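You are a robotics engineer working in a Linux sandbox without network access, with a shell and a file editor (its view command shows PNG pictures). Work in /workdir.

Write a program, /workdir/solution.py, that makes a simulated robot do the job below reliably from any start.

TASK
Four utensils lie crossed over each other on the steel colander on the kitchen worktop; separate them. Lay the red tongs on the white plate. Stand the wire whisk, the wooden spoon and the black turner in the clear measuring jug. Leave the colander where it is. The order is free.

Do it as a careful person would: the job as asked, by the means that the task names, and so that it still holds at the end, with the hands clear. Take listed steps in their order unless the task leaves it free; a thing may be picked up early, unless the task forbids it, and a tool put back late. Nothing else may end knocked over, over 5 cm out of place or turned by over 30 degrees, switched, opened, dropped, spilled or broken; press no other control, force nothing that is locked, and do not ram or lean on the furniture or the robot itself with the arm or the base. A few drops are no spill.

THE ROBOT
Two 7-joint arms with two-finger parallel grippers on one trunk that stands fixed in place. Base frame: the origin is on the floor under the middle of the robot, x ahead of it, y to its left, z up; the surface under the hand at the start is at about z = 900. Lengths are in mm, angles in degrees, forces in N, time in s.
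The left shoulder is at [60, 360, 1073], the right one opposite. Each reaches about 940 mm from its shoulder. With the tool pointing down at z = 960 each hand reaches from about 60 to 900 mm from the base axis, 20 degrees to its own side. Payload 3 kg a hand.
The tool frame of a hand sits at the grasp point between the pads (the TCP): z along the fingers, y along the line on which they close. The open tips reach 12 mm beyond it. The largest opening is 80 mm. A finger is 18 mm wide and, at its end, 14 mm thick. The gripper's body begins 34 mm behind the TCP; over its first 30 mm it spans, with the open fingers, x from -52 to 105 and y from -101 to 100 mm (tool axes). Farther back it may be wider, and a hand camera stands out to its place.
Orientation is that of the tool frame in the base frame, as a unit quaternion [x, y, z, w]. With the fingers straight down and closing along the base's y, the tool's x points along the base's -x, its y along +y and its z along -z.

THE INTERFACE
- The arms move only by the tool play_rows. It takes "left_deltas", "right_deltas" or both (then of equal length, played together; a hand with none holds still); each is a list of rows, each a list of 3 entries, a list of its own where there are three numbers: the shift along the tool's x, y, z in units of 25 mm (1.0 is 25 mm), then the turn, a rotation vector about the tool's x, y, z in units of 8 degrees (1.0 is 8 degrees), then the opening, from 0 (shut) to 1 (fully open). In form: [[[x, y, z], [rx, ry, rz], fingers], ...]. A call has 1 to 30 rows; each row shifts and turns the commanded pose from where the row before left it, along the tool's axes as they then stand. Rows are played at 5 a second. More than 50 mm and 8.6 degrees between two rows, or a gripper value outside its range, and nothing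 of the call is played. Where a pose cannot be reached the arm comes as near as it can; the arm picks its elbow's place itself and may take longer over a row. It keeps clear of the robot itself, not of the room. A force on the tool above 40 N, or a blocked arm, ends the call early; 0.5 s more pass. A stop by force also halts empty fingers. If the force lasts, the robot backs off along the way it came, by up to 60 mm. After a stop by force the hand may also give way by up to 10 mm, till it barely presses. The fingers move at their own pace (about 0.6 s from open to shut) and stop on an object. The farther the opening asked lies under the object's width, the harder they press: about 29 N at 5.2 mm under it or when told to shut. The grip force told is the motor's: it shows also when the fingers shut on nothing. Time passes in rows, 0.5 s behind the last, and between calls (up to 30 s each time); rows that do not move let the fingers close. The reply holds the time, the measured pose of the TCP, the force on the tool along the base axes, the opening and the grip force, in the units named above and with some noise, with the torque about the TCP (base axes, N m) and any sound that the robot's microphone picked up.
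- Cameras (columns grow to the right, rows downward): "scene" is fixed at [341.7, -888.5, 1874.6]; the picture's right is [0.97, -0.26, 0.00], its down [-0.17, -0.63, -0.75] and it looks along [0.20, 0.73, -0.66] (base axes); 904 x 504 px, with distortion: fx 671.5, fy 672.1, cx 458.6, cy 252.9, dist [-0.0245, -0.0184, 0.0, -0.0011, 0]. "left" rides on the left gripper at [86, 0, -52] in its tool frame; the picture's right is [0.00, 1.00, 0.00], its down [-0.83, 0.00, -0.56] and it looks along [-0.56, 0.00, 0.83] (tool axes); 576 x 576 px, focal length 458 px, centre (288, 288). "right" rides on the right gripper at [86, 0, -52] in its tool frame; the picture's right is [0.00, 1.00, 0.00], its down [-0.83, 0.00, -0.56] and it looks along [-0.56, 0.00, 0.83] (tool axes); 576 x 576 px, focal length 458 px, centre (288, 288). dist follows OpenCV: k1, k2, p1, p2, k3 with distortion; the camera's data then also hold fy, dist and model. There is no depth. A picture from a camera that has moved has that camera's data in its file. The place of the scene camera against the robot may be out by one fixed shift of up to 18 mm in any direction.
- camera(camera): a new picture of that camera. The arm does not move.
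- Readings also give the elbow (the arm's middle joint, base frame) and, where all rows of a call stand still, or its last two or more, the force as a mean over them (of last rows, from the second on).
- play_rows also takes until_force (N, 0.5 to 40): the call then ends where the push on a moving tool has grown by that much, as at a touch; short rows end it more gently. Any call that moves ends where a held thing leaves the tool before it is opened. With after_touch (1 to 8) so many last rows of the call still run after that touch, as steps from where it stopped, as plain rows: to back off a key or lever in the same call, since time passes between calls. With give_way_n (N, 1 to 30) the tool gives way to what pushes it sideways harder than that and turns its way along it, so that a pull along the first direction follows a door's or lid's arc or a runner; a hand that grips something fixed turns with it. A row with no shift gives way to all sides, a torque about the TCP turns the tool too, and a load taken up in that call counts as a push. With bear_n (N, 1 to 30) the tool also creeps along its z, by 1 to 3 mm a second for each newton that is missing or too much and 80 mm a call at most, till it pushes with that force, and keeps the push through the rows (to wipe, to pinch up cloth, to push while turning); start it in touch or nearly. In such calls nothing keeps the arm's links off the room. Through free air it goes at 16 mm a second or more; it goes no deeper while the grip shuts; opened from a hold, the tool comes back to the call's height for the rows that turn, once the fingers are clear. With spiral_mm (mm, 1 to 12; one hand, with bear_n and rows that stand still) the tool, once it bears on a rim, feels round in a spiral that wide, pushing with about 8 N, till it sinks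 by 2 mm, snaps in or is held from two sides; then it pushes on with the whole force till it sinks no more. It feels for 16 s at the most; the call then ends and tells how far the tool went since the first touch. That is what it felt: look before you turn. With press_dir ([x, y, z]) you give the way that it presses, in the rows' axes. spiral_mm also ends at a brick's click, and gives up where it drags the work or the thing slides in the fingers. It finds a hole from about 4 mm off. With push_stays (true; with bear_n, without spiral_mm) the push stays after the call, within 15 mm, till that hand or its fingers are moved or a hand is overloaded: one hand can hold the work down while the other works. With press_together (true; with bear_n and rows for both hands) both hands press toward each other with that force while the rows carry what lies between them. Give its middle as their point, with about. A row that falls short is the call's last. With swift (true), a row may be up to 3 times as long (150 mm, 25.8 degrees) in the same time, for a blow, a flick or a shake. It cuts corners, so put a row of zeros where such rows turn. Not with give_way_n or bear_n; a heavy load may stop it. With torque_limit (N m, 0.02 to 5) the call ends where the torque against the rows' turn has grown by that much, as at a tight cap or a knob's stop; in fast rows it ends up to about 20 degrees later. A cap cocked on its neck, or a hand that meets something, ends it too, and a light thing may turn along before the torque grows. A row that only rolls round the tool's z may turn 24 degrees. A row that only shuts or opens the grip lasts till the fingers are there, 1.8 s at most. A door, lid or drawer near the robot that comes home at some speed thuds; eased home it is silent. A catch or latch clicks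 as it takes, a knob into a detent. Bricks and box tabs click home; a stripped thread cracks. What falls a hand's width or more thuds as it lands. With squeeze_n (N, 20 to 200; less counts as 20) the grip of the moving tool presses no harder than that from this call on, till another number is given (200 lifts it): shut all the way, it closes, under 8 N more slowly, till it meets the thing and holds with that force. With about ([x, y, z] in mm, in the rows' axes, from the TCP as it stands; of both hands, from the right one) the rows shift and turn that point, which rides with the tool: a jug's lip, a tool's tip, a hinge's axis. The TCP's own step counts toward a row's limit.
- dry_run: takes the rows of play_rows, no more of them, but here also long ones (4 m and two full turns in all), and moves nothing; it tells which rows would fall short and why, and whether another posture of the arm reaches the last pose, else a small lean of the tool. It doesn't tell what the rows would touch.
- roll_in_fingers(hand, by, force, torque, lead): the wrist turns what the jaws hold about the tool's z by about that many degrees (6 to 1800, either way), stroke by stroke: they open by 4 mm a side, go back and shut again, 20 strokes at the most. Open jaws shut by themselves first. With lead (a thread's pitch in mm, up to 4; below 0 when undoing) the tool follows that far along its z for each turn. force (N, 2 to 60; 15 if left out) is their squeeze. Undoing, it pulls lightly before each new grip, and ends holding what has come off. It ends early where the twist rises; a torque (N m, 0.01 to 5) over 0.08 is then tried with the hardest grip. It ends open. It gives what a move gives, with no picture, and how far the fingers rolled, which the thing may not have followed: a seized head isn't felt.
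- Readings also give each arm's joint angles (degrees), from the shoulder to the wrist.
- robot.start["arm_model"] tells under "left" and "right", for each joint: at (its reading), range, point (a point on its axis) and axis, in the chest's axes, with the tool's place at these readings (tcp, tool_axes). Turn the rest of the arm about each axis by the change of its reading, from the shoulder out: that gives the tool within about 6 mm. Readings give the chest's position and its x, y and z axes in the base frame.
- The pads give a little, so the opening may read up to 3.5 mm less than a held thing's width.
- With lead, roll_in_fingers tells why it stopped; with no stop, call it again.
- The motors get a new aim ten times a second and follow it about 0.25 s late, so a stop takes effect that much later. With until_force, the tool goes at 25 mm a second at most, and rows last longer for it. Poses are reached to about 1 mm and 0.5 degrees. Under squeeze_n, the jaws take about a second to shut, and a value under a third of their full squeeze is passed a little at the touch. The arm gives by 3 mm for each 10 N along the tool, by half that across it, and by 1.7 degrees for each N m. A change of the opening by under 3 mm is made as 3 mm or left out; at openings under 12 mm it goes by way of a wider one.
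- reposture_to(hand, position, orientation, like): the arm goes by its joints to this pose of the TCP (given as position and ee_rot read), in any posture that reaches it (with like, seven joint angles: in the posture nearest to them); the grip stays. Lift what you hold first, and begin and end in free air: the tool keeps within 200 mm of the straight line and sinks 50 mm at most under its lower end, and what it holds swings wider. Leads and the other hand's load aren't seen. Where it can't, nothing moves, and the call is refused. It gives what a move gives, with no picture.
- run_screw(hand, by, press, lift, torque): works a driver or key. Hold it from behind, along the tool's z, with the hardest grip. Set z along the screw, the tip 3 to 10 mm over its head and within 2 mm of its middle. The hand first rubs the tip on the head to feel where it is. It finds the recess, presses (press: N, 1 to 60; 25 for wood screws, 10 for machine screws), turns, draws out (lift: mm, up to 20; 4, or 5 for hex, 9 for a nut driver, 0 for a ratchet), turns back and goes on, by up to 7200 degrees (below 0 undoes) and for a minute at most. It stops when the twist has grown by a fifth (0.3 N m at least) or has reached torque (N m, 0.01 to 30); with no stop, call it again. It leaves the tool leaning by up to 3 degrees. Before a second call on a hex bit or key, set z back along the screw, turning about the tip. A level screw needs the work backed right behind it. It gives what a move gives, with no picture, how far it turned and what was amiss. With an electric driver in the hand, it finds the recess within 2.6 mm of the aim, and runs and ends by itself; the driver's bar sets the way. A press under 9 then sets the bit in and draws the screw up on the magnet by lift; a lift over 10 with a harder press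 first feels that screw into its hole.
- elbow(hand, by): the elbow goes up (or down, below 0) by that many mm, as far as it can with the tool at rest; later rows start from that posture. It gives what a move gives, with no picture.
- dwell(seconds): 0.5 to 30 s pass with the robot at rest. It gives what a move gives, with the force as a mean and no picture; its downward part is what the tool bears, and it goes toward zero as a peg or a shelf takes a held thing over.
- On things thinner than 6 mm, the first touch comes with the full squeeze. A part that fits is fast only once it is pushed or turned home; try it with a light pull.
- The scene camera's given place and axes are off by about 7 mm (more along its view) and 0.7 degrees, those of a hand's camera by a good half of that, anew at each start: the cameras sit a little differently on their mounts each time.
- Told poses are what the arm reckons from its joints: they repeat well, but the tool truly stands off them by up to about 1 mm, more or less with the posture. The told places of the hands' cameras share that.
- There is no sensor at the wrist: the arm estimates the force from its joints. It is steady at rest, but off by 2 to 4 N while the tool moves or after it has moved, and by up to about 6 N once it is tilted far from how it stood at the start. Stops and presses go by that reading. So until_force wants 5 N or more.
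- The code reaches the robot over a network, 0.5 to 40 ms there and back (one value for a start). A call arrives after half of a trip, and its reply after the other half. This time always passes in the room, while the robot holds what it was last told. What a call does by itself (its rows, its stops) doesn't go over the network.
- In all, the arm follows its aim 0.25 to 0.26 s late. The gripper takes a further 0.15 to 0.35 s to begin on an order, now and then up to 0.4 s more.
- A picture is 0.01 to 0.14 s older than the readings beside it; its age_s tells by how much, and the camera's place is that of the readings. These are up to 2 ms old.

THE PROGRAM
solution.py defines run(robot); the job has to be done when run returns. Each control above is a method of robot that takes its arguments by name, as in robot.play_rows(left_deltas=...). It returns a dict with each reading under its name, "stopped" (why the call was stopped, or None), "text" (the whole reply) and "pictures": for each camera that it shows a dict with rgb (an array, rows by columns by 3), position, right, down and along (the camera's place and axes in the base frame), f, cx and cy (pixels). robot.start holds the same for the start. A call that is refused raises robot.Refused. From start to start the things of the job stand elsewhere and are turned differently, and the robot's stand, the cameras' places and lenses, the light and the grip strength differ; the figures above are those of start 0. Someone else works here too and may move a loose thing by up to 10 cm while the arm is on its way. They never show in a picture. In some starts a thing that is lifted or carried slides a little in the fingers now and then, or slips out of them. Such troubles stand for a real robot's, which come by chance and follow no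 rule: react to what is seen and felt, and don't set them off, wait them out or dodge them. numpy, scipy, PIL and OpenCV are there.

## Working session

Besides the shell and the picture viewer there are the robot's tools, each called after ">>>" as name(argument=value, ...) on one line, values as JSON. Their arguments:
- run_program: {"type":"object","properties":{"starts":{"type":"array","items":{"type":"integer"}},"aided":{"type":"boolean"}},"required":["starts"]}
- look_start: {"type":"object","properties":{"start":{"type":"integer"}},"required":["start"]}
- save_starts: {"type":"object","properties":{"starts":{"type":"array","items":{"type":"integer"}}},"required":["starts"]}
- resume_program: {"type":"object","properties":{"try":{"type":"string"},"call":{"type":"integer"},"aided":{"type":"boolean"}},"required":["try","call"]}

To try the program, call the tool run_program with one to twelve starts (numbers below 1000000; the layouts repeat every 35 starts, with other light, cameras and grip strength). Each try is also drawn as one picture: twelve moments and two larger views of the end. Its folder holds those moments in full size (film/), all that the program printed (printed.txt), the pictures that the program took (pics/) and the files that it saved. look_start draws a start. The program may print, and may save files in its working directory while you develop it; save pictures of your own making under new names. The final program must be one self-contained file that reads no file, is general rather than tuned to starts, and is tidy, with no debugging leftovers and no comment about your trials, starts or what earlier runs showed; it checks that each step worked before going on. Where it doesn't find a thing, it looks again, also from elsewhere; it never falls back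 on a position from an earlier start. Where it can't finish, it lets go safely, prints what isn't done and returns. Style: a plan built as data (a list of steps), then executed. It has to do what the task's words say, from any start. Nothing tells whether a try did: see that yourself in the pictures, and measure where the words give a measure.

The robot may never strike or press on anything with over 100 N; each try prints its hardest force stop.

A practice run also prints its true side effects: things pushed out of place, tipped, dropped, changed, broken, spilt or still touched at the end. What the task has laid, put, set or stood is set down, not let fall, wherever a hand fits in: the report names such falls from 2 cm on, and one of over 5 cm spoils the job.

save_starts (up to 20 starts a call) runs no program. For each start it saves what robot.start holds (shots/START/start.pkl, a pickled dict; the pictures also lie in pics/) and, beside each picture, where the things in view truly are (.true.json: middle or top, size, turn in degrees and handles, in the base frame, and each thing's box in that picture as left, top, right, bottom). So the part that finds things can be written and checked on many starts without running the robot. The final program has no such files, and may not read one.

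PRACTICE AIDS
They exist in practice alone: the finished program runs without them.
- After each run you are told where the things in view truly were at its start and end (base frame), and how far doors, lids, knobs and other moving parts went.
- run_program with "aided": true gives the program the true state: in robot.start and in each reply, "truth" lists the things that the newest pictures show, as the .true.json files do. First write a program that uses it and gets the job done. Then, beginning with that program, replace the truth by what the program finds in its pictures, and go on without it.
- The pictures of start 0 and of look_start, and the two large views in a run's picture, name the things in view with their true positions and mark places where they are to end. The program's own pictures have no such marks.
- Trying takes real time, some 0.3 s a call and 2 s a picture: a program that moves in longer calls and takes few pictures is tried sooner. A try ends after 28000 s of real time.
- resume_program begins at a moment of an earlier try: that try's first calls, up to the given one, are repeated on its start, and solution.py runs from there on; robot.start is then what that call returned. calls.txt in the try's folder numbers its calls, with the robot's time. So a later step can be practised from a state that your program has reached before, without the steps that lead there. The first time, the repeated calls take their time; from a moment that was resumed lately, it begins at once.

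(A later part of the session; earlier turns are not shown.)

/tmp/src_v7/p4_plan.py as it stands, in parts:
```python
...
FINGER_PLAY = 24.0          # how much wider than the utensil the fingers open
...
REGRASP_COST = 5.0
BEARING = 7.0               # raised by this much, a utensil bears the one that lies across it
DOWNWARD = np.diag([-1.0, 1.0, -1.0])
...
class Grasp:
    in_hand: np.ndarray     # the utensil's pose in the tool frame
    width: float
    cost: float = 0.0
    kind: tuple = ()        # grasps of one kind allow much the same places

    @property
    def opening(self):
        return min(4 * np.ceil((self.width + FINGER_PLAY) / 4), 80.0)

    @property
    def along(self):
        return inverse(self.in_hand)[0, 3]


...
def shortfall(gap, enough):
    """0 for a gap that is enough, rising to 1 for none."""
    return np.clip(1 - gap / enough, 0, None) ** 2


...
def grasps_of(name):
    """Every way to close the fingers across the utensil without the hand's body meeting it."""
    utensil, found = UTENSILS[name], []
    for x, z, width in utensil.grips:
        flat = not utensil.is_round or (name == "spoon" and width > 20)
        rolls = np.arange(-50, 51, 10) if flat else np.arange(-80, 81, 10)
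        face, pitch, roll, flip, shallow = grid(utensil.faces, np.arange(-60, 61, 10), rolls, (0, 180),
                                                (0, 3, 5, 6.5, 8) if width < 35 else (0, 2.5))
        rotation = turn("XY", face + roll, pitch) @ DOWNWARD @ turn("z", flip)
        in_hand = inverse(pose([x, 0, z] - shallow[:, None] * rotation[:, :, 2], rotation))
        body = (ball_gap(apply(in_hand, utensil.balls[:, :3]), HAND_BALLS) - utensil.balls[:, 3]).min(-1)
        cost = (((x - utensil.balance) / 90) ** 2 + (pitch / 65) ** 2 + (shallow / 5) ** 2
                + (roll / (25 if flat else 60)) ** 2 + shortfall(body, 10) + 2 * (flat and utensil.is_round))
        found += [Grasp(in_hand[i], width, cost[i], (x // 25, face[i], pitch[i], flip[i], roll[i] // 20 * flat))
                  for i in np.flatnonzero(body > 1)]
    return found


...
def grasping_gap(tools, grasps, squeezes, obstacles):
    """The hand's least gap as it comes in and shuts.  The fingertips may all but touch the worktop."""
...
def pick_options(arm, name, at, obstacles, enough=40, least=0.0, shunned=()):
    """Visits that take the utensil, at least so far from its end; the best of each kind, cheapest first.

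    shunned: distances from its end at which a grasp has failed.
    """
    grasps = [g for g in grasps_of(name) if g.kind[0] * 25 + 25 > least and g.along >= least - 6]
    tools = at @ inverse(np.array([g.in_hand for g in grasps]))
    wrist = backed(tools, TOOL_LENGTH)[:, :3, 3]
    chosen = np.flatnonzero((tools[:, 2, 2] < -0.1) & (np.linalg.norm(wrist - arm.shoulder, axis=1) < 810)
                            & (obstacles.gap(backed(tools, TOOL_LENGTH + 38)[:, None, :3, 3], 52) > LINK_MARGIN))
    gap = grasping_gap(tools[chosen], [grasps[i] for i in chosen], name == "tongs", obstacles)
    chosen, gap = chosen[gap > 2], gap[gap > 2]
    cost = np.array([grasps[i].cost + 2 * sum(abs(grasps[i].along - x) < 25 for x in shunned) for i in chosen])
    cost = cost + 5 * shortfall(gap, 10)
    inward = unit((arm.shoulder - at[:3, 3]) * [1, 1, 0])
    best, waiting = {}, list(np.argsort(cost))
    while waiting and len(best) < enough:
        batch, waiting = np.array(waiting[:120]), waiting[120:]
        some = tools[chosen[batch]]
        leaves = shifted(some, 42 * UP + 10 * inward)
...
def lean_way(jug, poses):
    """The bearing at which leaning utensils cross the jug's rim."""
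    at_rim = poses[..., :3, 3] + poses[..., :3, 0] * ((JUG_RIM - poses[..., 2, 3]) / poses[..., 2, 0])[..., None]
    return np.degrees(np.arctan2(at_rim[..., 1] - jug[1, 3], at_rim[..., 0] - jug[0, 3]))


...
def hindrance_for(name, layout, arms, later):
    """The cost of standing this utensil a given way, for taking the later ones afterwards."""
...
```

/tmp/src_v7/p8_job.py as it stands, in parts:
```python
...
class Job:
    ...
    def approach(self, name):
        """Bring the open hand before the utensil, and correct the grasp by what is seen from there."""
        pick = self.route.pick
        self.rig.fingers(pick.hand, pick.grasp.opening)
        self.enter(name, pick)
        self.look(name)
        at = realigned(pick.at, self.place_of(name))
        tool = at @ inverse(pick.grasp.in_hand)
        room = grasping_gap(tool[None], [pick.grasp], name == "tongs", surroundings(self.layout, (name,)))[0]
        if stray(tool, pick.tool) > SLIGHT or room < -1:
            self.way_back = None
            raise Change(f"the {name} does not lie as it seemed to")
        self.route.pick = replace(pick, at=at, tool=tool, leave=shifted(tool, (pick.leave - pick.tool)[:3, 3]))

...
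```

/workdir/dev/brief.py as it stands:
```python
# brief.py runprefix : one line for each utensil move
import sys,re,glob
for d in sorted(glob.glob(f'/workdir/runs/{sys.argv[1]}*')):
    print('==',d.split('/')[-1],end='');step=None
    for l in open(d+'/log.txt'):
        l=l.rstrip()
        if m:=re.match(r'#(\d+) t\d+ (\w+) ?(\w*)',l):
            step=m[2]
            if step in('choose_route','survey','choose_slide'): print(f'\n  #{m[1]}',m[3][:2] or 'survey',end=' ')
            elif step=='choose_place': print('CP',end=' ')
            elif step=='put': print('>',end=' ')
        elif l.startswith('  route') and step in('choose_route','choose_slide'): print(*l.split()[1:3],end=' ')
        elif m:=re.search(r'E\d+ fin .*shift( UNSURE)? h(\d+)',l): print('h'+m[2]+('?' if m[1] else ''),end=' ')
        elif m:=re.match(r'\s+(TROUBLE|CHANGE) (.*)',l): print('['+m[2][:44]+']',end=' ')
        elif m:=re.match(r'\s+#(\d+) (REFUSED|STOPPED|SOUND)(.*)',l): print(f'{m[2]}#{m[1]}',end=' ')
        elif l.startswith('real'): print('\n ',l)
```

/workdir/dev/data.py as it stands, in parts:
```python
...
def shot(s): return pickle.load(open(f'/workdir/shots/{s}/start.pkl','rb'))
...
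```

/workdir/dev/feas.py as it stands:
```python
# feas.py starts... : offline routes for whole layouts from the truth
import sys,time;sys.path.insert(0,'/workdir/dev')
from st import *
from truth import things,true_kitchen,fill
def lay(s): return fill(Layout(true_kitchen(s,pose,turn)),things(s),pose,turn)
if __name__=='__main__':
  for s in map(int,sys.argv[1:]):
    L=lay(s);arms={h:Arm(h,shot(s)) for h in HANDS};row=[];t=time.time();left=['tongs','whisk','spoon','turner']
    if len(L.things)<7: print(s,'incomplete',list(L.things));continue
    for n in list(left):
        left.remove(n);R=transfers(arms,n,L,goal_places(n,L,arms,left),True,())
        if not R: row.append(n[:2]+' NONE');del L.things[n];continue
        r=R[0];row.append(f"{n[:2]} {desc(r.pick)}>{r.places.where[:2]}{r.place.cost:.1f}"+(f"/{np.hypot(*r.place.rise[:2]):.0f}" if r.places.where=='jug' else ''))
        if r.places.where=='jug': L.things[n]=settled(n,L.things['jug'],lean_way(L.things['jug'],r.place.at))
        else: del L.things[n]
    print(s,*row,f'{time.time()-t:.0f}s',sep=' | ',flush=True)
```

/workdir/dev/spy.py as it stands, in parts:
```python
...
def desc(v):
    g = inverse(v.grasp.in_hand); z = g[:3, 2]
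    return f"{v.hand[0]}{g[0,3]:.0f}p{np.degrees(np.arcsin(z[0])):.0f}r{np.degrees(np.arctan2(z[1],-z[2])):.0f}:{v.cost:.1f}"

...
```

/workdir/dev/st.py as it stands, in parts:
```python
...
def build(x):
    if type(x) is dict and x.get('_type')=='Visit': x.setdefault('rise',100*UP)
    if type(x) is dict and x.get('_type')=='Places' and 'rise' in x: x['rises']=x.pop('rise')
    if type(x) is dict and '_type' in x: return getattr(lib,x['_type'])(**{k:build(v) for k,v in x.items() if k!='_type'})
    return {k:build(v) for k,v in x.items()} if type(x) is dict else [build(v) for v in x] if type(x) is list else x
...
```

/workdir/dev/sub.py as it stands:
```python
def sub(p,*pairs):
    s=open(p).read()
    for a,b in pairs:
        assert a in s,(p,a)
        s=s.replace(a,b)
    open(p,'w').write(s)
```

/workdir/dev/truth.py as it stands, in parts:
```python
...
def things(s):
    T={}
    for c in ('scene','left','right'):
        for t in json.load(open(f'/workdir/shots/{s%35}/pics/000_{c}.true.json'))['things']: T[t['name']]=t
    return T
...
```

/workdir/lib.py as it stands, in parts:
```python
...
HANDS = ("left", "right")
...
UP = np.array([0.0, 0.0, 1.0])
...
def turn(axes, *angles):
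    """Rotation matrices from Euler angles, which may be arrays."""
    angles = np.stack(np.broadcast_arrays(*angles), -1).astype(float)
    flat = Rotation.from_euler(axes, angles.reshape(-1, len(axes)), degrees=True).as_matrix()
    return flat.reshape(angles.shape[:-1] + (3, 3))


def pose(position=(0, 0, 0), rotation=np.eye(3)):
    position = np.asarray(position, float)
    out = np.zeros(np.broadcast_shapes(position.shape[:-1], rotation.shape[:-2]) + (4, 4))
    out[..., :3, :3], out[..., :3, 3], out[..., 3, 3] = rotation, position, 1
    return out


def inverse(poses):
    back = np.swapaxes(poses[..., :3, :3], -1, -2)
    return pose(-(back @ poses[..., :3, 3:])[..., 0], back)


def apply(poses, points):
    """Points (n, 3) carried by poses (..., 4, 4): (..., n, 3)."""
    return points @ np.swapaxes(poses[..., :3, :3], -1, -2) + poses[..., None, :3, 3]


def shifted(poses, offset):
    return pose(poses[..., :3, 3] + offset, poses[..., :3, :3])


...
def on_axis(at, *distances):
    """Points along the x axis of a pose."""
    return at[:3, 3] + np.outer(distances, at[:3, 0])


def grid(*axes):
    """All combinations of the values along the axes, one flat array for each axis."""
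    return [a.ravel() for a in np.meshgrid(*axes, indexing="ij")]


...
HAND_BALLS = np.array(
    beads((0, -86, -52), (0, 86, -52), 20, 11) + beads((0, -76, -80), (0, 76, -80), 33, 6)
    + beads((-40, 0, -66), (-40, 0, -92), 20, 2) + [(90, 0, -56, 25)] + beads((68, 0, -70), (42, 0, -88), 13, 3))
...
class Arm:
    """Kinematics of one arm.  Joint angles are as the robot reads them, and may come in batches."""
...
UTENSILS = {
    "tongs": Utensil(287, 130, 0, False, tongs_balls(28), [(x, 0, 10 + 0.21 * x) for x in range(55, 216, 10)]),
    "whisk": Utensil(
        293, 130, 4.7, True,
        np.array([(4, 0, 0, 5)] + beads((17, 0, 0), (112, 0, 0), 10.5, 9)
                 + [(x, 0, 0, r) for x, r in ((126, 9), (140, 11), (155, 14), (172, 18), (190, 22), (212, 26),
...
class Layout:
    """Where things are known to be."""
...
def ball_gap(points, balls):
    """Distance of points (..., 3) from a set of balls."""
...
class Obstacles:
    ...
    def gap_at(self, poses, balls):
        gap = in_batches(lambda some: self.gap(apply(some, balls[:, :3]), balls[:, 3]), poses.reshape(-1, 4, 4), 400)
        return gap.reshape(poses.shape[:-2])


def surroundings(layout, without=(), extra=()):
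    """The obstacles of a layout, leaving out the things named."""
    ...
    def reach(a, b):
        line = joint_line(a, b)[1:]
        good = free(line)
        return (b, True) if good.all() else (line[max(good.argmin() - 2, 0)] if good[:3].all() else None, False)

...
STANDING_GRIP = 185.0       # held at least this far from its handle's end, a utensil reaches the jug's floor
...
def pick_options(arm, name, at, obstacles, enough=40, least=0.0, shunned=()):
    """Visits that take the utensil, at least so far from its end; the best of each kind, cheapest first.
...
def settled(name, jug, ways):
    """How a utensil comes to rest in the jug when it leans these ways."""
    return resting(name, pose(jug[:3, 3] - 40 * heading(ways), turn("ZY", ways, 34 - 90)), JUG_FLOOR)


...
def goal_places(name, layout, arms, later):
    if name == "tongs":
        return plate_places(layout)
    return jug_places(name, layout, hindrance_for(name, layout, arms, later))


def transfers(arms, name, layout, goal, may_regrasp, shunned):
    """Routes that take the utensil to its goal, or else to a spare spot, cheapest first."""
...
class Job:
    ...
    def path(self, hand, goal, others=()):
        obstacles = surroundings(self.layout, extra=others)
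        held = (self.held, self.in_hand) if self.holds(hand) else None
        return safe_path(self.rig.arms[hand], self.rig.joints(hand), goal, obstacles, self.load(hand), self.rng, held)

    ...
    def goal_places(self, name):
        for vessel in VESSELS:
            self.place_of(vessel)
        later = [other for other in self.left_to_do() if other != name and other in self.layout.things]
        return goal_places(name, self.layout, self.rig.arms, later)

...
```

>>> run_program(starts=[1000,1001,1002,1003,1004,1005,1006,1007])

```text
start 1000: the program ran to its end; ended at 576 s after 255 calls; force stops 0; side effects: none; picture: runs/021_start1000/film.png
truly, at the start (base frame, mm): tongs middle [735.0, -135.0, 1048.0], turned -90.0 degrees; dinner plate middle [739.0, 112.0, 912.0], turned -88.0 degrees; whisk middle [861.0, -128.0, 1047.0], turned -70.0 degrees; measuring jug middle [807.0, -323.0, 972.0], turned 4.0 degrees; wooden spoon middle [760.0, -189.0, 1032.0], turned 0.0 degrees; turner middle [761.0, -100.0, 1032.0], turned 0.0 degrees; colander middle [760.0, -140.0, 962.0], turned 0.0 degrees; microwave timer dial middle [794.0, -238.0, 1500.0], turned to 0.0 degrees (shut 0.0, open 300.0); microwave door middle [822.0, -14.0, 1542.0], turned to 0.0 degrees (shut 0.0, open 100.0)
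truly, at the end (base frame, mm): tongs middle [740.0, 93.0, 939.0], turned -140.0 degrees; dinner plate middle [739.0, 112.0, 912.0], turned -88.0 degrees; whisk middle [767.0, -350.0, 1029.0], turned -153.0 degrees; measuring jug middle [807.0, -323.0, 972.0], turned 3.0 degrees; wooden spoon middle [831.0, -320.0, 1030.0], turned -1.0 degrees; turner middle [840.0, -289.0, 1045.0], turned 10.0 degrees; colander middle [760.0, -140.0, 962.0], turned 0.0 degrees; hood light switch middle [825.0, -430.0, 1395.0], turned to 7.0 degrees (shut -7.0, open 7.0); hood fan slider middle [825.0, -680.0, 1390.0], slid to 0.0 (shut 0.0, open 60.0); microwave timer dial middle [794.0, -238.0, 1500.0], turned to 0.0 degrees (shut 0.0, open 300.0); microwave door middle [822.0, -14.0, 1542.0], turned to 0.0 degrees (shut 0.0, open 100.0)
truly, parts that move: microwave timer dial turns from 0 (shut) to 300 (open) degrees: 0 at the start, 0 to 0 on the way, 0 at the end; microwave door turns from 0 (shut) to 100 (open) degrees: 0 at the start, 0 to 0 on the way, 0 at the end; front left hob knob turns from 0 (shut) to 240 (open) degrees: 0 at the start, 0 to 0 on the way, 0 at the end; back left hob knob turns from 0 (shut) to 240 (open) degrees: 0 at the start, 0 to 0 on the way, 0 at the end; oven function knob turns from 0 (shut) to 120 (open) degrees: 0 at the start, 0 to 0 on the way, 0 at the end; top kitchen drawer slides from 0 (shut) to 410 (open) mm: 0 at the start, 0 to 0 on the way, 0 at the end; fridge door turns from 0 (shut) to 82 (open) degrees: 0 at the start, 0 to 0 on the way, 0 at the end; middle kitchen drawer slides from 0 (shut) to 410 (open) mm: 0 at the start, 0 to 0 on the way, 0 at the end
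All four utensils are in place.

start 1001: the program ran to its end; ended at 500 s after 233 calls; force stops 0; side effects: none; picture: runs/021_start1001/film.png
truly, at the start (base frame, mm): tongs middle [793.0, 106.0, 1048.0], turned -175.0 degrees; dinner plate middle [530.0, 295.0, 912.0], turned -90.0 degrees; whisk middle [802.0, -8.0, 1044.0], turned -164.0 degrees; measuring jug middle [558.0, -119.0, 972.0], turned -170.0 degrees; wooden spoon middle [742.0, 76.0, 1032.0], turned -85.0 degrees; turner middle [830.0, 83.0, 1032.0], turned -85.0 degrees; colander middle [791.0, 80.0, 962.0], turned -85.0 degrees; microwave timer dial middle [644.0, -38.0, 1500.0], turned to 0.0 degrees (shut 0.0, open 300.0); microwave door middle [672.0, 186.0, 1542.0], turned to 0.0 degrees (shut 0.0, open 100.0)
truly, at the end (base frame, mm): tongs middle [545.0, 300.0, 936.0], turned -40.0 degrees; dinner plate middle [530.0, 295.0, 912.0], turned -90.0 degrees; whisk middle [574.0, -155.0, 1030.0], turned -130.0 degrees; measuring jug middle [558.0, -119.0, 972.0], turned -170.0 degrees; wooden spoon middle [617.0, -106.0, 1026.0], turned 3.0 degrees; turner middle [624.0, -93.0, 1044.0], turned -1.0 degrees; colander middle [791.0, 80.0, 962.0], turned -85.0 degrees; microwave timer dial middle [644.0, -38.0, 1500.0], turned to 0.0 degrees (shut 0.0, open 300.0); microwave door middle [672.0, 186.0, 1542.0], turned to 0.0 degrees (shut 0.0, open 100.0)
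truly, parts that move: microwave timer dial turns from 0 (shut) to 300 (open) degrees: 0 at the start, 0 to 0 on the way, 0 at the end; microwave door turns from 0 (shut) to 100 (open) degrees: 0 at the start, 0 to 0 on the way, 0 at the end; front left hob knob turns from 0 (shut) to 240 (open) degrees: 0 at the start, 0 to 0 on the way, 0 at the end; top kitchen drawer slides from 0 (shut) to 410 (open) mm: 0 at the start, 0 to 0 on the way, 0 at the end; middle kitchen drawer slides from 0 (shut) to 410 (open) mm: 0 at the start, 0 to 0 on the way, 0 at the end; microwave turntable turns from 0 (shut) to 90 (open) degrees: 0 at the start, 0 to 0 on the way, 0 at the end; hood light switch turns from -7 (shut) to 7 (open) degrees: 7 at the start, 7 to 7 on the way, 7 at the end; hood fan slider slides from 0 (shut) to 60 (open) mm: 0 at the start, 0 to 0 on the way, 0 at the end
All four utensils are in place.

start 1002: the program ran to its end; ended at 377 s after 199 calls; force stops 0; side effects: none; picture: runs/021_start1002/film.png
truly, at the start (base frame, mm): tongs middle [891.0, 16.0, 1048.0], turned 180.0 degrees; dinner plate middle [630.0, 145.0, 912.0], turned -90.0 degrees; whisk middle [889.0, -98.0, 1044.0], turned -169.0 degrees; measuring jug middle [595.0, -149.0, 972.0], turned -122.0 degrees; wooden spoon middle [837.0, -9.0, 1032.0], turned -90.0 degrees; turner middle [926.0, -10.0, 1032.0], turned -91.0 degrees; colander middle [886.0, -9.0, 962.0], turned -90.0 degrees; microwave timer dial middle [744.0, -188.0, 1500.0], turned to 0.0 degrees (shut 0.0, open 300.0); microwave door middle [772.0, 36.0, 1542.0], turned to 0.0 degrees (shut 0.0, open 100.0); fridge door middle [463.0, 635.0, 1317.0], turned to 0.0 degrees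 (shut 0.0, open 82.0)
truly, at the end (base frame, mm): tongs middle [646.0, 146.0, 939.0], turned -51.0 degrees; dinner plate middle [630.0, 144.0, 912.0], turned -89.0 degrees; whisk middle [598.0, -108.0, 1030.0], turned 96.0 degrees; measuring jug middle [595.0, -149.0, 972.0], turned -122.0 degrees; wooden spoon middle [625.0, -173.0, 1030.0], turned -39.0 degrees; turner middle [924.0, -10.0, 1032.0], turned -92.0 degrees; colander middle [886.0, -9.0, 962.0], turned -91.0 degrees; microwave timer dial middle [744.0, -188.0, 1500.0], turned to 0.0 degrees (shut 0.0, open 300.0); microwave door middle [772.0, 36.0, 1542.0], turned to 0.0 degrees (shut 0.0, open 100.0)
truly, parts that move: microwave timer dial turns from 0 (shut) to 300 (open) degrees: 0 at the start, 0 to 0 on the way, 0 at the end; microwave door turns from 0 (shut) to 100 (open) degrees: 0 at the start, 0 to 0 on the way, 0 at the end; fridge door turns from 0 (shut) to 82 (open) degrees: 0 at the start, 0 to 0 on the way, 0 at the end; top kitchen drawer slides from 0 (shut) to 410 (open) mm: 0 at the start, 0 to 0 on the way, 0 at the end; front left hob knob turns from 0 (shut) to 240 (open) degrees: 0 at the start, 0 to 0 on the way, 0 at the end; middle kitchen drawer slides from 0 (shut) to 410 (open) mm: 0 at the start, 0 to 0 on the way, 0 at the end; back left hob knob turns from 0 (shut) to 240 (open) degrees: 0 at the start, 0 to 0 on the way, 0 at the end
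Planning anew: it is hard to reach the turner.
Planning anew: no hand can take the turner now.
Planning anew: no hand can take the turner now.
Planning anew: no hand can take the turner now.
Planning anew: no hand can take the turner now.
Planning anew: no hand can take the turner now.
Not done: turner to the jug

start 1003: the program ran to its end; ended at 573 s after 275 calls; force stops 0; side effects: none; picture: runs/021_start1003/film.png
truly, at the start (base frame, mm): tongs middle [735.0, -35.0, 1048.0], turned -90.0 degrees; dinner plate middle [668.0, 220.0, 912.0], turned -9.0 degrees; whisk middle [849.0, -37.0, 1044.0], turned -79.0 degrees; measuring jug middle [624.0, -215.0, 972.0], turned -90.0 degrees; wooden spoon middle [760.0, -90.0, 1032.0], turned 0.0 degrees; turner middle [761.0, -1.0, 1032.0], turned 0.0 degrees; colander middle [760.0, -40.0, 962.0], turned 0.0 degrees; microwave timer dial middle [794.0, -139.0, 1500.0], turned to 0.0 degrees (shut 0.0, open 300.0); microwave power dial middle [794.0, -139.0, 1590.0], turned to 180.0 degrees (shut 0.0, open 180.0); microwave door middle [822.0, 86.0, 1542.0], turned to 0.0 degrees (shut 0.0, open 100.0)
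truly, at the end (base frame, mm): tongs middle [684.0, 224.0, 939.0], turned -40.0 degrees; dinner plate middle [668.0, 220.0, 912.0], turned -9.0 degrees; whisk middle [608.0, -233.0, 1029.0], turned -102.0 degrees; measuring jug middle [613.0, -218.0, 972.0], turned -104.0 degrees; wooden spoon middle [625.0, -160.0, 1026.0], turned 68.0 degrees; turner middle [615.0, -147.0, 1044.0], turned 65.0 degrees; colander middle [760.0, -40.0, 962.0], turned 0.0 degrees; microwave timer dial middle [794.0, -139.0, 1500.0], turned to 0.0 degrees (shut 0.0, open 300.0); microwave power dial middle [794.0, -139.0, 1590.0], turned to 180.0 degrees (shut 0.0, open 180.0); microwave door middle [822.0, 86.0, 1542.0], turned to 0.0 degrees (shut 0.0, open 100.0)
truly, parts that move: microwave timer dial turns from 0 (shut) to 300 (open) degrees: 0 at the start, 0 to 0 on the way, 0 at the end; microwave power dial turns from 0 (shut) to 180 (open) degrees: 180 at the start, 180 to 180 on the way, 180 at the end; microwave door turns from 0 (shut) to 100 (open) degrees: 0 at the start, 0 to 0 on the way, 0 at the end; front left hob knob turns from 0 (shut) to 240 (open) degrees: 0 at the start, 0 to 0 on the way, 0 at the end; back left hob knob turns from 0 (shut) to 240 (open) degrees: 0 at the start, 0 to 0 on the way, 0 at the end; oven function knob turns from 0 (shut) to 120 (open) degrees: 0 at the start, 0 to 0 on the way, 0 at the end; top kitchen drawer slides from 0 (shut) to 410 (open) mm: 0 at the start, 0 to 0 on the way, 0 at the end; middle kitchen drawer slides from 0 (shut) to 410 (open) mm: 0 at the start, 0 to 0 on the way, 0 at the end
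Planning anew: it is hard to reach the spoon.
Trouble in approach: the spoon is no longer where it was.
All four utensils are in place.

start 1004: the program ran to its end; ended at 499 s after 244 calls; force stops 0; side effects: none; picture: runs/021_start1004/film.png
truly, at the start (base frame, mm): tongs middle [833.0, -146.0, 1048.0], turned 169.0 degrees; dinner plate middle [717.0, 167.0, 912.0], turned -85.0 degrees; whisk middle [809.0, -258.0, 1044.0], turned 180.0 degrees; measuring jug middle [607.0, -266.0, 972.0], turned -173.0 degrees; wooden spoon middle [775.0, -160.0, 1032.0], turned -101.0 degrees; turner middle [862.0, -178.0, 1032.0], turned -102.0 degrees; colander middle [823.0, -170.0, 962.0], turned -101.0 degrees
truly, at the end (base frame, mm): tongs middle [713.0, 150.0, 939.0], turned -160.0 degrees; dinner plate middle [717.0, 167.0, 912.0], turned -85.0 degrees; whisk middle [615.0, -299.0, 1029.0], turned -109.0 degrees; measuring jug middle [607.0, -266.0, 972.0], turned -173.0 degrees; wooden spoon middle [654.0, -240.0, 1030.0], turned 21.0 degrees; turner middle [657.0, -221.0, 1047.0], turned 20.0 degrees; colander middle [823.0, -170.0, 962.0], turned -101.0 degrees; hood light switch middle [825.0, -380.0, 1395.0], turned to 7.0 degrees (shut -7.0, open 7.0); microwave timer dial middle [794.0, -188.0, 1500.0], turned to 0.0 degrees (shut 0.0, open 300.0); microwave door middle [822.0, 36.0, 1542.0], turned to 0.0 degrees (shut 0.0, open 100.0)
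truly, parts that move: front left hob knob turns from 0 (shut) to 240 (open) degrees: 0 at the start, 0 to 0 on the way, 0 at the end; back left hob knob turns from 0 (shut) to 240 (open) degrees: 0 at the start, 0 to 0 on the way, 0 at the end; oven function knob turns from 0 (shut) to 120 (open) degrees: 0 at the start, 0 to 0 on the way, 0 at the end; top kitchen drawer slides from 0 (shut) to 410 (open) mm: 0 at the start, 0 to 0 on the way, 0 at the end; middle kitchen drawer slides from 0 (shut) to 410 (open) mm: 0 at the start, 0 to 0 on the way, 0 at the end; microwave door turns from 0 (shut) to 100 (open) degrees: 0 at the start, 0 to 0 on the way, 0 at the end; microwave turntable turns from 0 (shut) to 90 (open) degrees: 0 at the start, 0 to 0 on the way, 0 at the end; hood fan slider slides from 0 (shut) to 60 (open) mm: 0 at the start, 0 to 0 on the way, 0 at the end
Trouble in lift: the turner slipped out of the fingers.
All four utensils are in place.

start 1005: the program ran to its end; ended at 512 s after 227 calls; force stops 0; side effects: none; picture: runs/021_start1005/film.png
truly, at the start (base frame, mm): tongs middle [932.0, -187.0, 1048.0], turned 75.0 degrees; dinner plate middle [630.0, 145.0, 912.0], turned -90.0 degrees; whisk middle [823.0, -155.0, 1043.0], turned 84.0 degrees; measuring jug middle [574.0, -265.0, 972.0], turned -90.0 degrees; wooden spoon middle [922.0, -128.0, 1032.0], turned 164.0 degrees; turner middle [898.0, -213.0, 1032.0], turned 164.0 degrees; colander middle [909.0, -175.0, 962.0], turned 164.0 degrees
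truly, at the end (base frame, mm): tongs middle [638.0, 145.0, 936.0], turned 0.0 degrees; dinner plate middle [630.0, 145.0, 912.0], turned -90.0 degrees; whisk middle [607.0, -259.0, 1027.0], turned -18.0 degrees; measuring jug middle [574.0, -265.0, 972.0], turned -90.0 degrees; wooden spoon middle [598.0, -286.0, 1033.0], turned -26.0 degrees; turner middle [520.0, -233.0, 1044.0], turned -172.0 degrees; colander middle [909.0, -175.0, 962.0], turned 164.0 degrees; microwave timer dial middle [744.0, -189.0, 1500.0], turned to 0.0 degrees (shut 0.0, open 300.0); top kitchen drawer middle [695.0, -15.0, 774.0], slid to 0.0 (shut 0.0, open 410.0)
truly, parts that move: front left hob knob turns from 0 (shut) to 240 (open) degrees: 0 at the start, 0 to 0 on the way, 0 at the end; back left hob knob turns from 0 (shut) to 240 (open) degrees: 0 at the start, 0 to 0 on the way, 0 at the end; top kitchen drawer slides from 0 (shut) to 410 (open) mm: 0 at the start, 0 to 0 on the way, 0 at the end; middle kitchen drawer slides from 0 (shut) to 410 (open) mm: 0 at the start, 0 to 0 on the way, 0 at the end; microwave door turns from 0 (shut) to 100 (open) degrees: 0 at the start, 0 to 0 on the way, 0 at the end; oven function knob turns from 0 (shut) to 120 (open) degrees: 0 at the start, 0 to 0 on the way, 0 at the end; oven temperature knob turns from 0 (shut) to 250 (open) degrees: 0 at the start, 0 to 0 on the way, 0 at the end; back right hob knob turns from 0 (shut) to 240 (open) degrees: 0 at the start, 0 to 0 on the way, 0 at the end
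All four utensils are in place.

start 1006: the program ran to its end; ended at 483 s after 233 calls; force stops 0; side effects: none; picture: runs/021_start1006/film.png
truly, at the start (base frame, mm): tongs middle [735.0, -135.0, 1048.0], turned -90.0 degrees; dinner plate middle [680.0, 95.0, 912.0], turned -90.0 degrees; whisk middle [849.0, -137.0, 1044.0], turned -79.0 degrees; measuring jug middle [612.0, -332.0, 972.0], turned -2.0 degrees; wooden spoon middle [760.0, -190.0, 1032.0], turned 0.0 degrees; turner middle [761.0, -101.0, 1032.0], turned 0.0 degrees; colander middle [760.0, -140.0, 962.0], turned 0.0 degrees; microwave door middle [822.0, -14.0, 1542.0], turned to 0.0 degrees (shut 0.0, open 100.0); microwave timer dial middle [794.0, -239.0, 1500.0], turned to 0.0 degrees (shut 0.0, open 300.0)
truly, at the end (base frame, mm): tongs middle [686.0, 76.0, 939.0], turned -130.0 degrees; dinner plate middle [680.0, 95.0, 912.0], turned -90.0 degrees; whisk middle [599.0, -358.0, 1031.0], turned -64.0 degrees; measuring jug middle [612.0, -332.0, 972.0], turned -2.0 degrees; wooden spoon middle [636.0, -352.0, 1034.0], turned -62.0 degrees; turner middle [589.0, -276.0, 1044.0], turned 73.0 degrees; colander middle [760.0, -140.0, 962.0], turned 0.0 degrees; microwave door middle [822.0, -14.0, 1542.0], turned to 0.0 degrees (shut 0.0, open 100.0); microwave timer dial middle [794.0, -239.0, 1500.0], turned to 0.0 degrees (shut 0.0, open 300.0); front left hob knob middle [523.0, -435.0, 815.0], turned to 0.0 degrees (shut 0.0, open 240.0); back left hob knob middle [523.0, -490.0, 815.0], turned to 0.0 degrees (shut 0.0, open 240.0); oven function knob middle [522.0, -558.0, 818.0], turned to 0.0 degrees (shut 0.0, open 120.0)
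truly, parts that move: microwave door turns from 0 (shut) to 100 (open) degrees: 0 at the start, 0 to 0 on the way, 0 at the end; microwave timer dial turns from 0 (shut) to 300 (open) degrees: 0 at the start, 0 to 0 on the way, 0 at the end; front left hob knob turns from 0 (shut) to 240 (open) degrees: 0 at the start, 0 to 0 on the way, 0 at the end; back left hob knob turns from 0 (shut) to 240 (open) degrees: 0 at the start, 0 to 0 on the way, 0 at the end; oven function knob turns from 0 (shut) to 120 (open) degrees: 0 at the start, 0 to 0 on the way, 0 at the end; top kitchen drawer slides from 0 (shut) to 410 (open) mm: 0 at the start, 0 to 0 on the way, 0 at the end; hood light switch turns from -7 (shut) to 7 (open) degrees: 7 at the start, 7 to 7 on the way, 7 at the end; oven temperature knob turns from 0 (shut) to 250 (open) degrees: 0 at the start, 0 to 0 on the way, 0 at the end
All four utensils are in place.

start 1007: the program ran to its end; ended at 842 s after 434 calls; force stops 0; side effects: none; picture: runs/021_start1007/film.png
truly, at the start (base frame, mm): tongs middle [879.0, -5.0, 1048.0], turned 5.0 degrees; dinner plate middle [630.0, 195.0, 912.0], turned -90.0 degrees; whisk middle [872.0, 109.0, 1044.0], turned 15.0 degrees; measuring jug middle [545.0, -203.0, 972.0], turned -93.0 degrees; wooden spoon middle [931.0, 25.0, 1032.0], turned 95.0 degrees; turner middle [842.0, 18.0, 1032.0], turned 94.0 degrees; colander middle [882.0, 21.0, 962.0], turned 95.0 degrees; microwave door middle [772.0, 86.0, 1542.0], turned to 0.0 degrees (shut 0.0, open 100.0)
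truly, at the end (base frame, mm): tongs middle [638.0, 205.0, 939.0], turned 16.0 degrees; dinner plate middle [630.0, 195.0, 912.0], turned -90.0 degrees; whisk middle [594.0, -97.0, 1032.0], turned 29.0 degrees; measuring jug middle [578.0, -151.0, 972.0], turned -87.0 degrees; wooden spoon middle [553.0, -101.0, 1032.0], turned 101.0 degrees; turner middle [579.0, -190.0, 1037.0], turned -89.0 degrees; colander middle [882.0, 21.0, 962.0], turned 94.0 degrees
truly, parts that move: microwave door turns from 0 (shut) to 100 (open) degrees: 0 at the start, 0 to 0 on the way, 0 at the end; front left hob knob turns from 0 (shut) to 240 (open) degrees: 0 at the start, 0 to 0 on the way, 0 at the end; back left hob knob turns from 0 (shut) to 240 (open) degrees: 0 at the start, 0 to 0 on the way, 0 at the end; top kitchen drawer slides from 0 (shut) to 410 (open) mm: 0 at the start, 0 to 0 on the way, 0 at the end; fridge door turns from 0 (shut) to 82 (open) degrees: 0 at the start, 0 to 0 on the way, 0 at the end; middle kitchen drawer slides from 0 (shut) to 410 (open) mm: 0 at the start, 0 to 0 on the way, 0 at the end; oven function knob turns from 0 (shut) to 120 (open) degrees: 0 at the start, 0 to 0 on the way, 0 at the end; front right hob knob turns from 0 (shut) to 240 (open) degrees: 0 at the start, 0 to 0 on the way, 0 at the end
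Planning anew: the whisk was laid down for a new grasp.
Planning anew: the whisk does not lie as it seemed to.
Trouble in put: the whisk slipped out of the fingers.
Planning anew: it is hard to reach the spoon.
Planning anew: the whisk was laid down for a new grasp.
Planning anew: it is hard to reach the spoon.
All four utensils are in place.
```

```bash
cd /workdir; python3 dev/brief.py 013_start22; python3 dev/brief.py 016_start57 2>/dev/null; cat dev/ends.py; python3 dev/ends.py 021
```

```text
== 013_start22
  #0 survey 
  #14 to l175p-30r0:0.5 plate h16 > h18 h17 
  #58 wh l251p-30r20:2.7 jug h2? h4? h3? h2? h1 > CP h2 h2 h4 
  #122 sp r181p-30r0:0.3 jug h2 > h2 h3 h4 
  #181 tu r183p-30r30:4.7 jug h4 > h4 STOPPED#217 [the turner slipped out of the fingers] 
  #219 survey 
  real 1730 cpu 256
import sys,glob,cv2,numpy as np
ims=[]
for d in sorted(glob.glob(f'/workdir/runs/{sys.argv[1]}*')):
    im=cv2.imread(d+'/film.png')[600:1000,0:1180];im=np.hstack([im[:,100:640],im[:,760:1160]]);im=cv2.resize(im,None,fx=.75,fy=.75,interpolation=cv2.INTER_AREA)
    cv2.putText(im,d.split('_')[-1],(5,18),0,.6,(0,0,255),2);ims.append(im)
ims+=[0*ims[0]]*(len(ims)%2)
cv2.imwrite('/workdir/v/ov.png',np.vstack([np.hstack(ims[i:i+2]) for i in range(0,len(ims),2)]))
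```

View /workdir/v/ov.png

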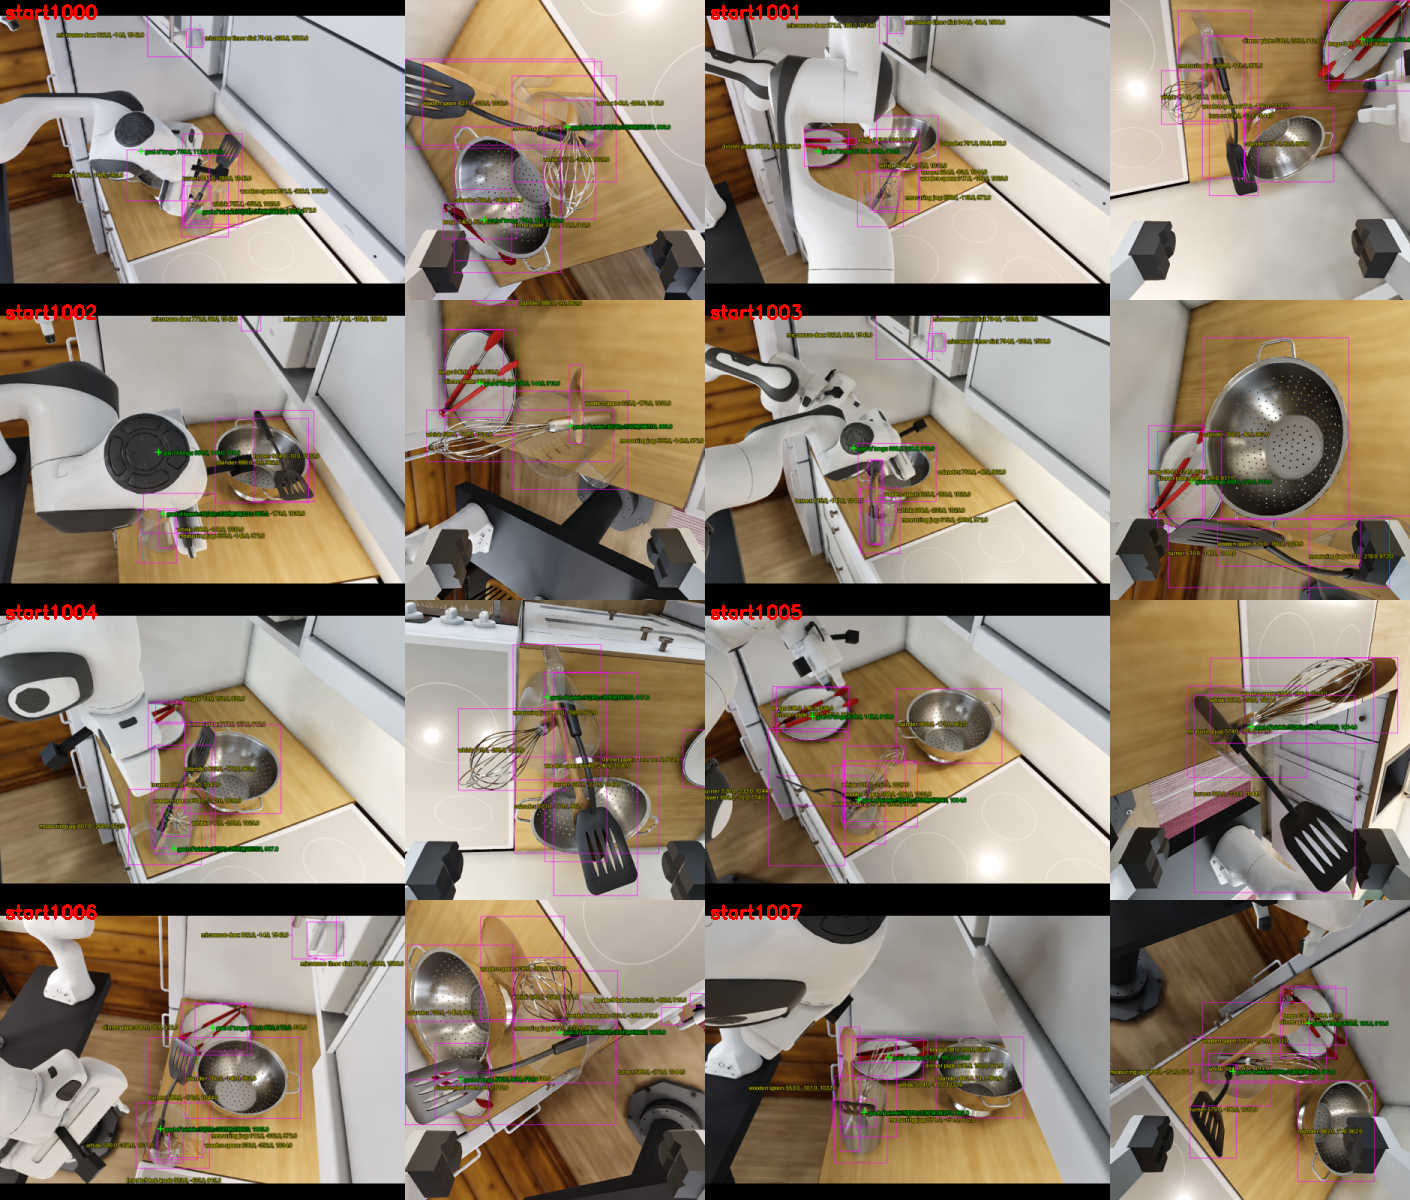

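```bash
cd /workdir && cat > /tmp/t11.py <<'E'
import sys;sys.path.insert(0,'/workdir/dev')
from feas import *
import lib
L=lay(22);arms={h:Arm(h,shot(22)) for h in HANDS}
print({n:at[:3,3].round().tolist() for n,at in L.things.items()},L.kitchen[:3,3])
del L.things['tongs']
jug=L.things['jug']
L.things['whisk']=settled('whisk',jug,np.array(96.));L.things['spoon']=settled('spoon',jug,np.array(-39.))
print([on_axis(L.things[n],0,UTENSILS[n].length/2,UTENSILS[n].length).ravel() for n in ('whisk','spoon','turner')])
def opts(L,tag):
    obs=surroundings(L,('turner',))
    print(tag,*[desc(v) for h in HANDS for v in pick_options(arms[h],'turner',L.things['turner'],obs,15)[:5]],flush=True)
opts(L,'all')
for drop in (['whisk'],['spoon'],['whisk','spoon']):
    M=Layout(L.kitchen,{n:a for n,a in L.things.items() if n not in drop});opts(M,'without %s'%drop)
for dx in (4,8,-8):
    M=Layout(L.kitchen,{**L.things,'turner':shifted(L.things['turner'],(dx,0,0))});opts(M,'dx %s'%dx)
for dz in (-4,4):
    M=Layout(shifted(L.kitchen,(dz,0,0)),L.things);opts(M,'kitchen dx %s'%dz)
R=transfers(arms,'turner',L,goal_places('turner',L,arms,[]),True,())
print([f"{desc(r.pick)}>{r.places.where[:2]}{r.place.cost:.1f}" for r in R[:4]])
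E
export OMP_NUM_THREADS=1 OPENBLAS_NUM_THREADS=1; python3 /tmp/t11.py; tail -32 runs/021_start1002/calls.txt | tr '\n' ';'
```

```text
{'colander': [886.0, -9.0, 0.0], 'jug': [603.0, -137.0, 0.0], 'plate': [630.0, 145.0, 0.0], 'tongs': [1052.0, 31.0, 1053.0], 'whisk': [1032.0, -80.0, 1030.0], 'spoon': [837.0, 141.0, 1031.0], 'turner': [928.0, 153.0, 1033.0]} [1080.  282.    0.]
[array([ 607.1, -177.1,  906.7,  598.6,  -95.6, 1028.1,  590. ,  -14.1, 1149.6]), array([ 571.9, -112.1,  906.5,  636.8, -164.7, 1030.5,  701.8, -217.3, 1154.4]), array([ 927.6,  153. , 1033. ,  926. ,  -10.5, 1033. ,  924.4, -174. , 1033. ])]
all
without ['whisk'] r202p-10r40:7.8 r202p-10r40:8.1 r184p-20r40:9.1 r184p-20r40:9.7
without ['spoon']
without ['whisk', 'spoon'] r202p-10r40:7.4 r202p-10r40:7.8 r184p-20r40:8.1 r184p-20r40:8.7
dx 4
dx 8
dx -8
kitchen dx -4
kitchen dx 4
[]
168 332.1 s reposture_to;169 333.6 s reposture_to;170 335.2 s reposture_to;171 336.9 s reposture_to;172 337.7 s reposture_to;173 337.7 s camera;174 337.8 s camera;175 337.9 s camera;176 343.2 s play_rows;177 346.3 s play_rows;178 346.3 s camera;179 346.4 s camera;180 346.5 s camera;181 352.4 s play_rows;182 356.2 s play_rows;183 356.2 s camera;184 356.2 s camera;185 356.3 s camera;186 362.6 s play_rows;187 364.5 s play_rows;188 364.5 s camera;189 364.6 s camera;190 364.7 s camera;191 370.8 s reposture_to;192 372.0 s reposture_to;193 373.2 s reposture_to;194 374.3 s reposture_to;195 375.5 s reposture_to;196 376.7 s reposture_to;197 376.7 s camera;198 376.7 s camera;199 376.8 s camera;
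```

```bash
cd /workdir && cat > /tmp/t12.py <<'E'
import sys;sys.path.insert(0,'/workdir/dev')
from feas import *
L=lay(22);arms={h:Arm(h,shot(22)) for h in HANDS}
for n in ('tongs','whisk','spoon'): del L.things[n]
obs=surroundings(L,('turner',))
for dx in (0,15,30,45):
  for skew in (0,-15,-25,-35,-45,25):
    at=shifted(L.things['turner'],(dx,0,0))@pose((190,0,0),turn('z',skew))@pose((-190,0,0))
    P=[v for v in pick_options(arms['right'],'turner',at,obs,15,STANDING_GRIP)]
    print(dx,skew,len(P),*[desc(v) for v in P[:4]],flush=True)
E
export OMP_NUM_THREADS=1 OPENBLAS_NUM_THREADS=1; python3 /tmp/t12.py
```

```text
0 0 4 r202p-10r40:7.4 r202p-10r40:7.8 r184p-20r40:8.1 r184p-20r40:8.7
0 -15 8 r204p-30r30:4.3 r193p-40r30:4.6 r193p-20r40:5.6 r193p-20r40:6.0
0 -25 6 r191p-40r30:3.2 r204p-40r20:3.9 r204p-30r30:4.3 r191p-30r40:6.3
0 -35 9 r201p-40r30:3.2 r203p-30r30:4.1 r207p-50r10:5.3 r196p-40r30:5.5
0 -45 10 r201p-40r20:2.3 r203p-40r10:2.7 r193p-40r20:3.2 r203p-30r30:3.7
0 25 0
15 0 0
15 -15 1 r202p-30r40:8.0
15 -25 2 r204p-40r30:4.7 r204p-30r40:5.9
15 -35 1 r204p-30r40:7.9
15 -45 2 r203p-40r30:4.5 r207p-50r10:5.9
15 25 0
30 0 0
30 -15 0
30 -25 0
30 -35 0
30 -45 0
30 25 0
45 0 0
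45 -15 0
45 -25 0
45 -35 0
45 -45 0
45 25 0
```

```bash
cd /workdir && python3 - <<'E'
import sys;sys.path.insert(0,'dev')
from sub import sub
sub('src/p4_plan.py',
('''BEARING = 7.0 ''','''SKEW = 28.0                 # a thin shaft may be met askew by this angle; it turns square as the fingers shut
BEARING = 7.0 '''),
('''    width: float
    cost: float = 0.0
    kind: tuple = ()        # grasps of one kind allow much the same places

    @property
    def opening(self):
        return min(4 * np.ceil((self.width + FINGER_PLAY) / 4), 80.0)
''','''    met: np.ndarray         # the same before the fingers shut
    skew: float
    width: float
    cost: float
    kind: tuple             # grasps of one kind allow much the same places

    @property
    def opening(self):
        return min(4 * np.ceil((self.width + FINGER_PLAY + abs(self.skew) / 4) / 4), 80.0)
'''),
('''    """Every way to close the fingers across the utensil without the hand's body meeting it."""''',
 '''    """Every way to close the fingers across the utensil without the hand's body meeting it.

    Skew grasps are kept where they let the hand come more from the side, which adds to its reach.
    """'''),
('''        face, pitch, roll, flip, shallow = grid(utensil.faces, np.arange(-60, 61, 10), rolls, (0, 180),
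                                                (0, 3, 5, 6.5, 8) if width < 35 else (0, 2.5))
''','''        face, pitch, roll, flip, shallow, skew = grid(
            utensil.faces, np.arange(-60, 61, 10), rolls, (0, 180), (0, 3, 5, 6.5, 8) if width < 35 else (0, 2.5),
            (0, -SKEW, SKEW) if width < 15 else (0,))
'''),
('''        body = (ball_gap(apply(in_hand, utensil.balls[:, :3]), HAND_BALLS) - utensil.balls[:, 3]).min(-1)
''','''        met = in_hand @ pose((x, 0, 0), turn("z", skew)) @ pose((-x, 0, 0))
        useful = (np.abs(met[:, 2, 1]) > np.abs(in_hand[:, 2, 1]) + 0.1) & (np.abs(roll) <= 40) & (shallow <= 5)
        body, kept = np.zeros(len(met)), useful | (skew == 0)
        balls = apply(np.array([in_hand[kept], met[kept]]), utensil.balls[:, :3])
        body[kept] = (ball_gap(balls, HAND_BALLS) - utensil.balls[:, 3]).min((0, 2))
'''),
('''                + (roll / (25 if flat else 60)) ** 2 + shortfall(body, 10) + 2 * (flat and utensil.is_round))
        found += [Grasp(in_hand[i], width, cost[i], (x // 25, face[i], pitch[i], flip[i], roll[i] // 20 * flat))
                  for i in np.flatnonzero(body > 1)]
''','''                + (roll / (25 if flat else 60)) ** 2 + (skew / 17) ** 2 + shortfall(body, 10)
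                + 2 * (flat and utensil.is_round))
        found += [Grasp(in_hand[i], met[i], skew[i], width, cost[i],
                        (x // 25, face[i], pitch[i], flip[i], skew[i], roll[i] // 20 * flat))
                  for i in np.flatnonzero(body > 1)]
'''),
('''    tools = at @ inverse(np.array([g.in_hand for g in grasps]))
''','''    tools = at @ inverse(np.array([g.met for g in grasps]))
'''),
('''    gap = grasping_gap(tools[chosen], [grasps[i] for i in chosen], name == "tongs", obstacles)
''','''    askew = np.array([i for i in chosen if grasps[i].skew], int)
    squared = tools[askew] @ np.reshape([grasps[i].in_hand for i in askew], (-1, 4, 4))
    chosen = np.setdiff1d(chosen, askew[obstacles.gap_at(shifted(squared, BEARING * UP), UTENSILS[name].balls) < 0])
    gap = grasping_gap(tools[chosen], [grasps[i] for i in chosen], name == "tongs", obstacles)
'''))
sub('src/p8_job.py',("tool = at @ inverse(pick.grasp.in_hand)\n        room","tool = at @ inverse(pick.grasp.met)\n        room"))
sub('dev/spy.py',(":{v.cost:.1f}\"","{'s%d' % v.grasp.skew if v.grasp.skew else ''}:{v.cost:.1f}\""))
sub('dev/st.py',(":{v.cost:.1f}\"","{'s%d' % v.grasp.skew if v.grasp.skew else ''}:{v.cost:.1f}\""),
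 ("    if type(x) is dict and x.get('_type')=='Visit'","    if type(x) is dict and x.get('_type')=='Grasp': x.setdefault('met',x['in_hand']);x.setdefault('skew',0)\n    if type(x) is dict and x.get('_type')=='Visit'"))
E
python3 build.py dev/spy.py; cat >> /tmp/t11.py <<'E'
L=lay(22);del L.things['tongs'];opts(Layout(L.kitchen,{n:a for n,a in L.things.items() if n!='whisk'}),'spoon still there')
h=hindrance_for('whisk',L,arms,['spoon','turner']);print(h(np.arange(0,360,15)))
R=transfers(arms,'whisk',L,goal_places('whisk',L,arms,['spoon','turner']),True,())
print([f"{desc(r.pick)}>{r.places.where[:2]}{r.place.cost:.1f} way {lean_way(L.things['jug'],r.place.at):.0f}" for r in R[:6]])
print({n:len(grasps_of(n)) for n in UTENSILS},{n:sum(g.skew!=0 for g in grasps_of(n)) for n in UTENSILS})
E
export OMP_NUM_THREADS=1 OPENBLAS_NUM_THREADS=1; time python3 /tmp/t11.py
```

```text
{'colander': [886.0, -9.0, 0.0], 'jug': [603.0, -137.0, 0.0], 'plate': [630.0, 145.0, 0.0], 'tongs': [1052.0, 31.0, 1053.0], 'whisk': [1032.0, -80.0, 1030.0], 'spoon': [837.0, 141.0, 1031.0], 'turner': [928.0, 153.0, 1033.0]} [1080.  282.    0.]
[array([ 607.1, -177.1,  906.7,  598.6,  -95.6, 1028.1,  590. ,  -14.1, 1149.6]), array([ 571.9, -112.1,  906.5,  636.8, -164.7, 1030.5,  701.8, -217.3, 1154.4]), array([ 927.6,  153. , 1033. ,  926. ,  -10.5, 1033. ,  924.4, -174. , 1033. ])]
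all r203p-40r30s28:7.4
without ['whisk'] r191p-40r30s28:6.4 r201p-40r30s28:6.4 r202p-10r40:7.8 r202p-10r40:8.1 r184p-20r40:9.1
without ['spoon'] r203p-40r30s28:7.4
without ['whisk', 'spoon'] r201p-40r30s28:5.8 r191p-40r30s28:6.0 r202p-10r40:7.4 r202p-10r40:7.8 r184p-20r40:8.1
dx 4 r204p-40r30s28:8.2
dx 8
dx -8 l138p40r30s-28:8.2 r193p-40r20s28:6.8 r201p-40r20s28:6.9
kitchen dx -4 r203p-40r30s28:7.4
kitchen dx 4 r203p-40r30s28:7.4
['r203p-40r30s28:7.4>ju4.2', 'r203p-40r30s28:7.4>ju4.2', 'r203p-40r30s28:7.4>sp2.3', 'r203p-40r30s28:7.4>sp2.3']
spoon still there
[0.5 0.5 0.8 1.8 0.7 0.3 0.5 1.  1.5 2.3 3.2 4.1 3.3 2.3 1.6 1.  0.6 0.3 0.1 0.  0.  0.  0.1 0.2]
['r240p-10r-40:2.6>ju2.0 way -60', 'r240p-10r-40:2.6>ju2.1 way -78', 'r251p-30r0:2.6>ju2.1 way -57', 'r251p-30r0:2.6>ju2.1 way -75', 'r251p-20r-30:2.9>ju1.9 way -60', 'r251p-20r-30:2.9>ju1.9 way -75']
{'tongs': 6664, 'whisk': 14807, 'spoon': 25404, 'turner': 26999} {'tongs': np.int64(0), 'whisk': np.int64(0), 'spoon': np.int64(3770), 'turner': np.int64(1910)}
real	0m23.700s
user	0m23.344s
sys	0m0.279s
```

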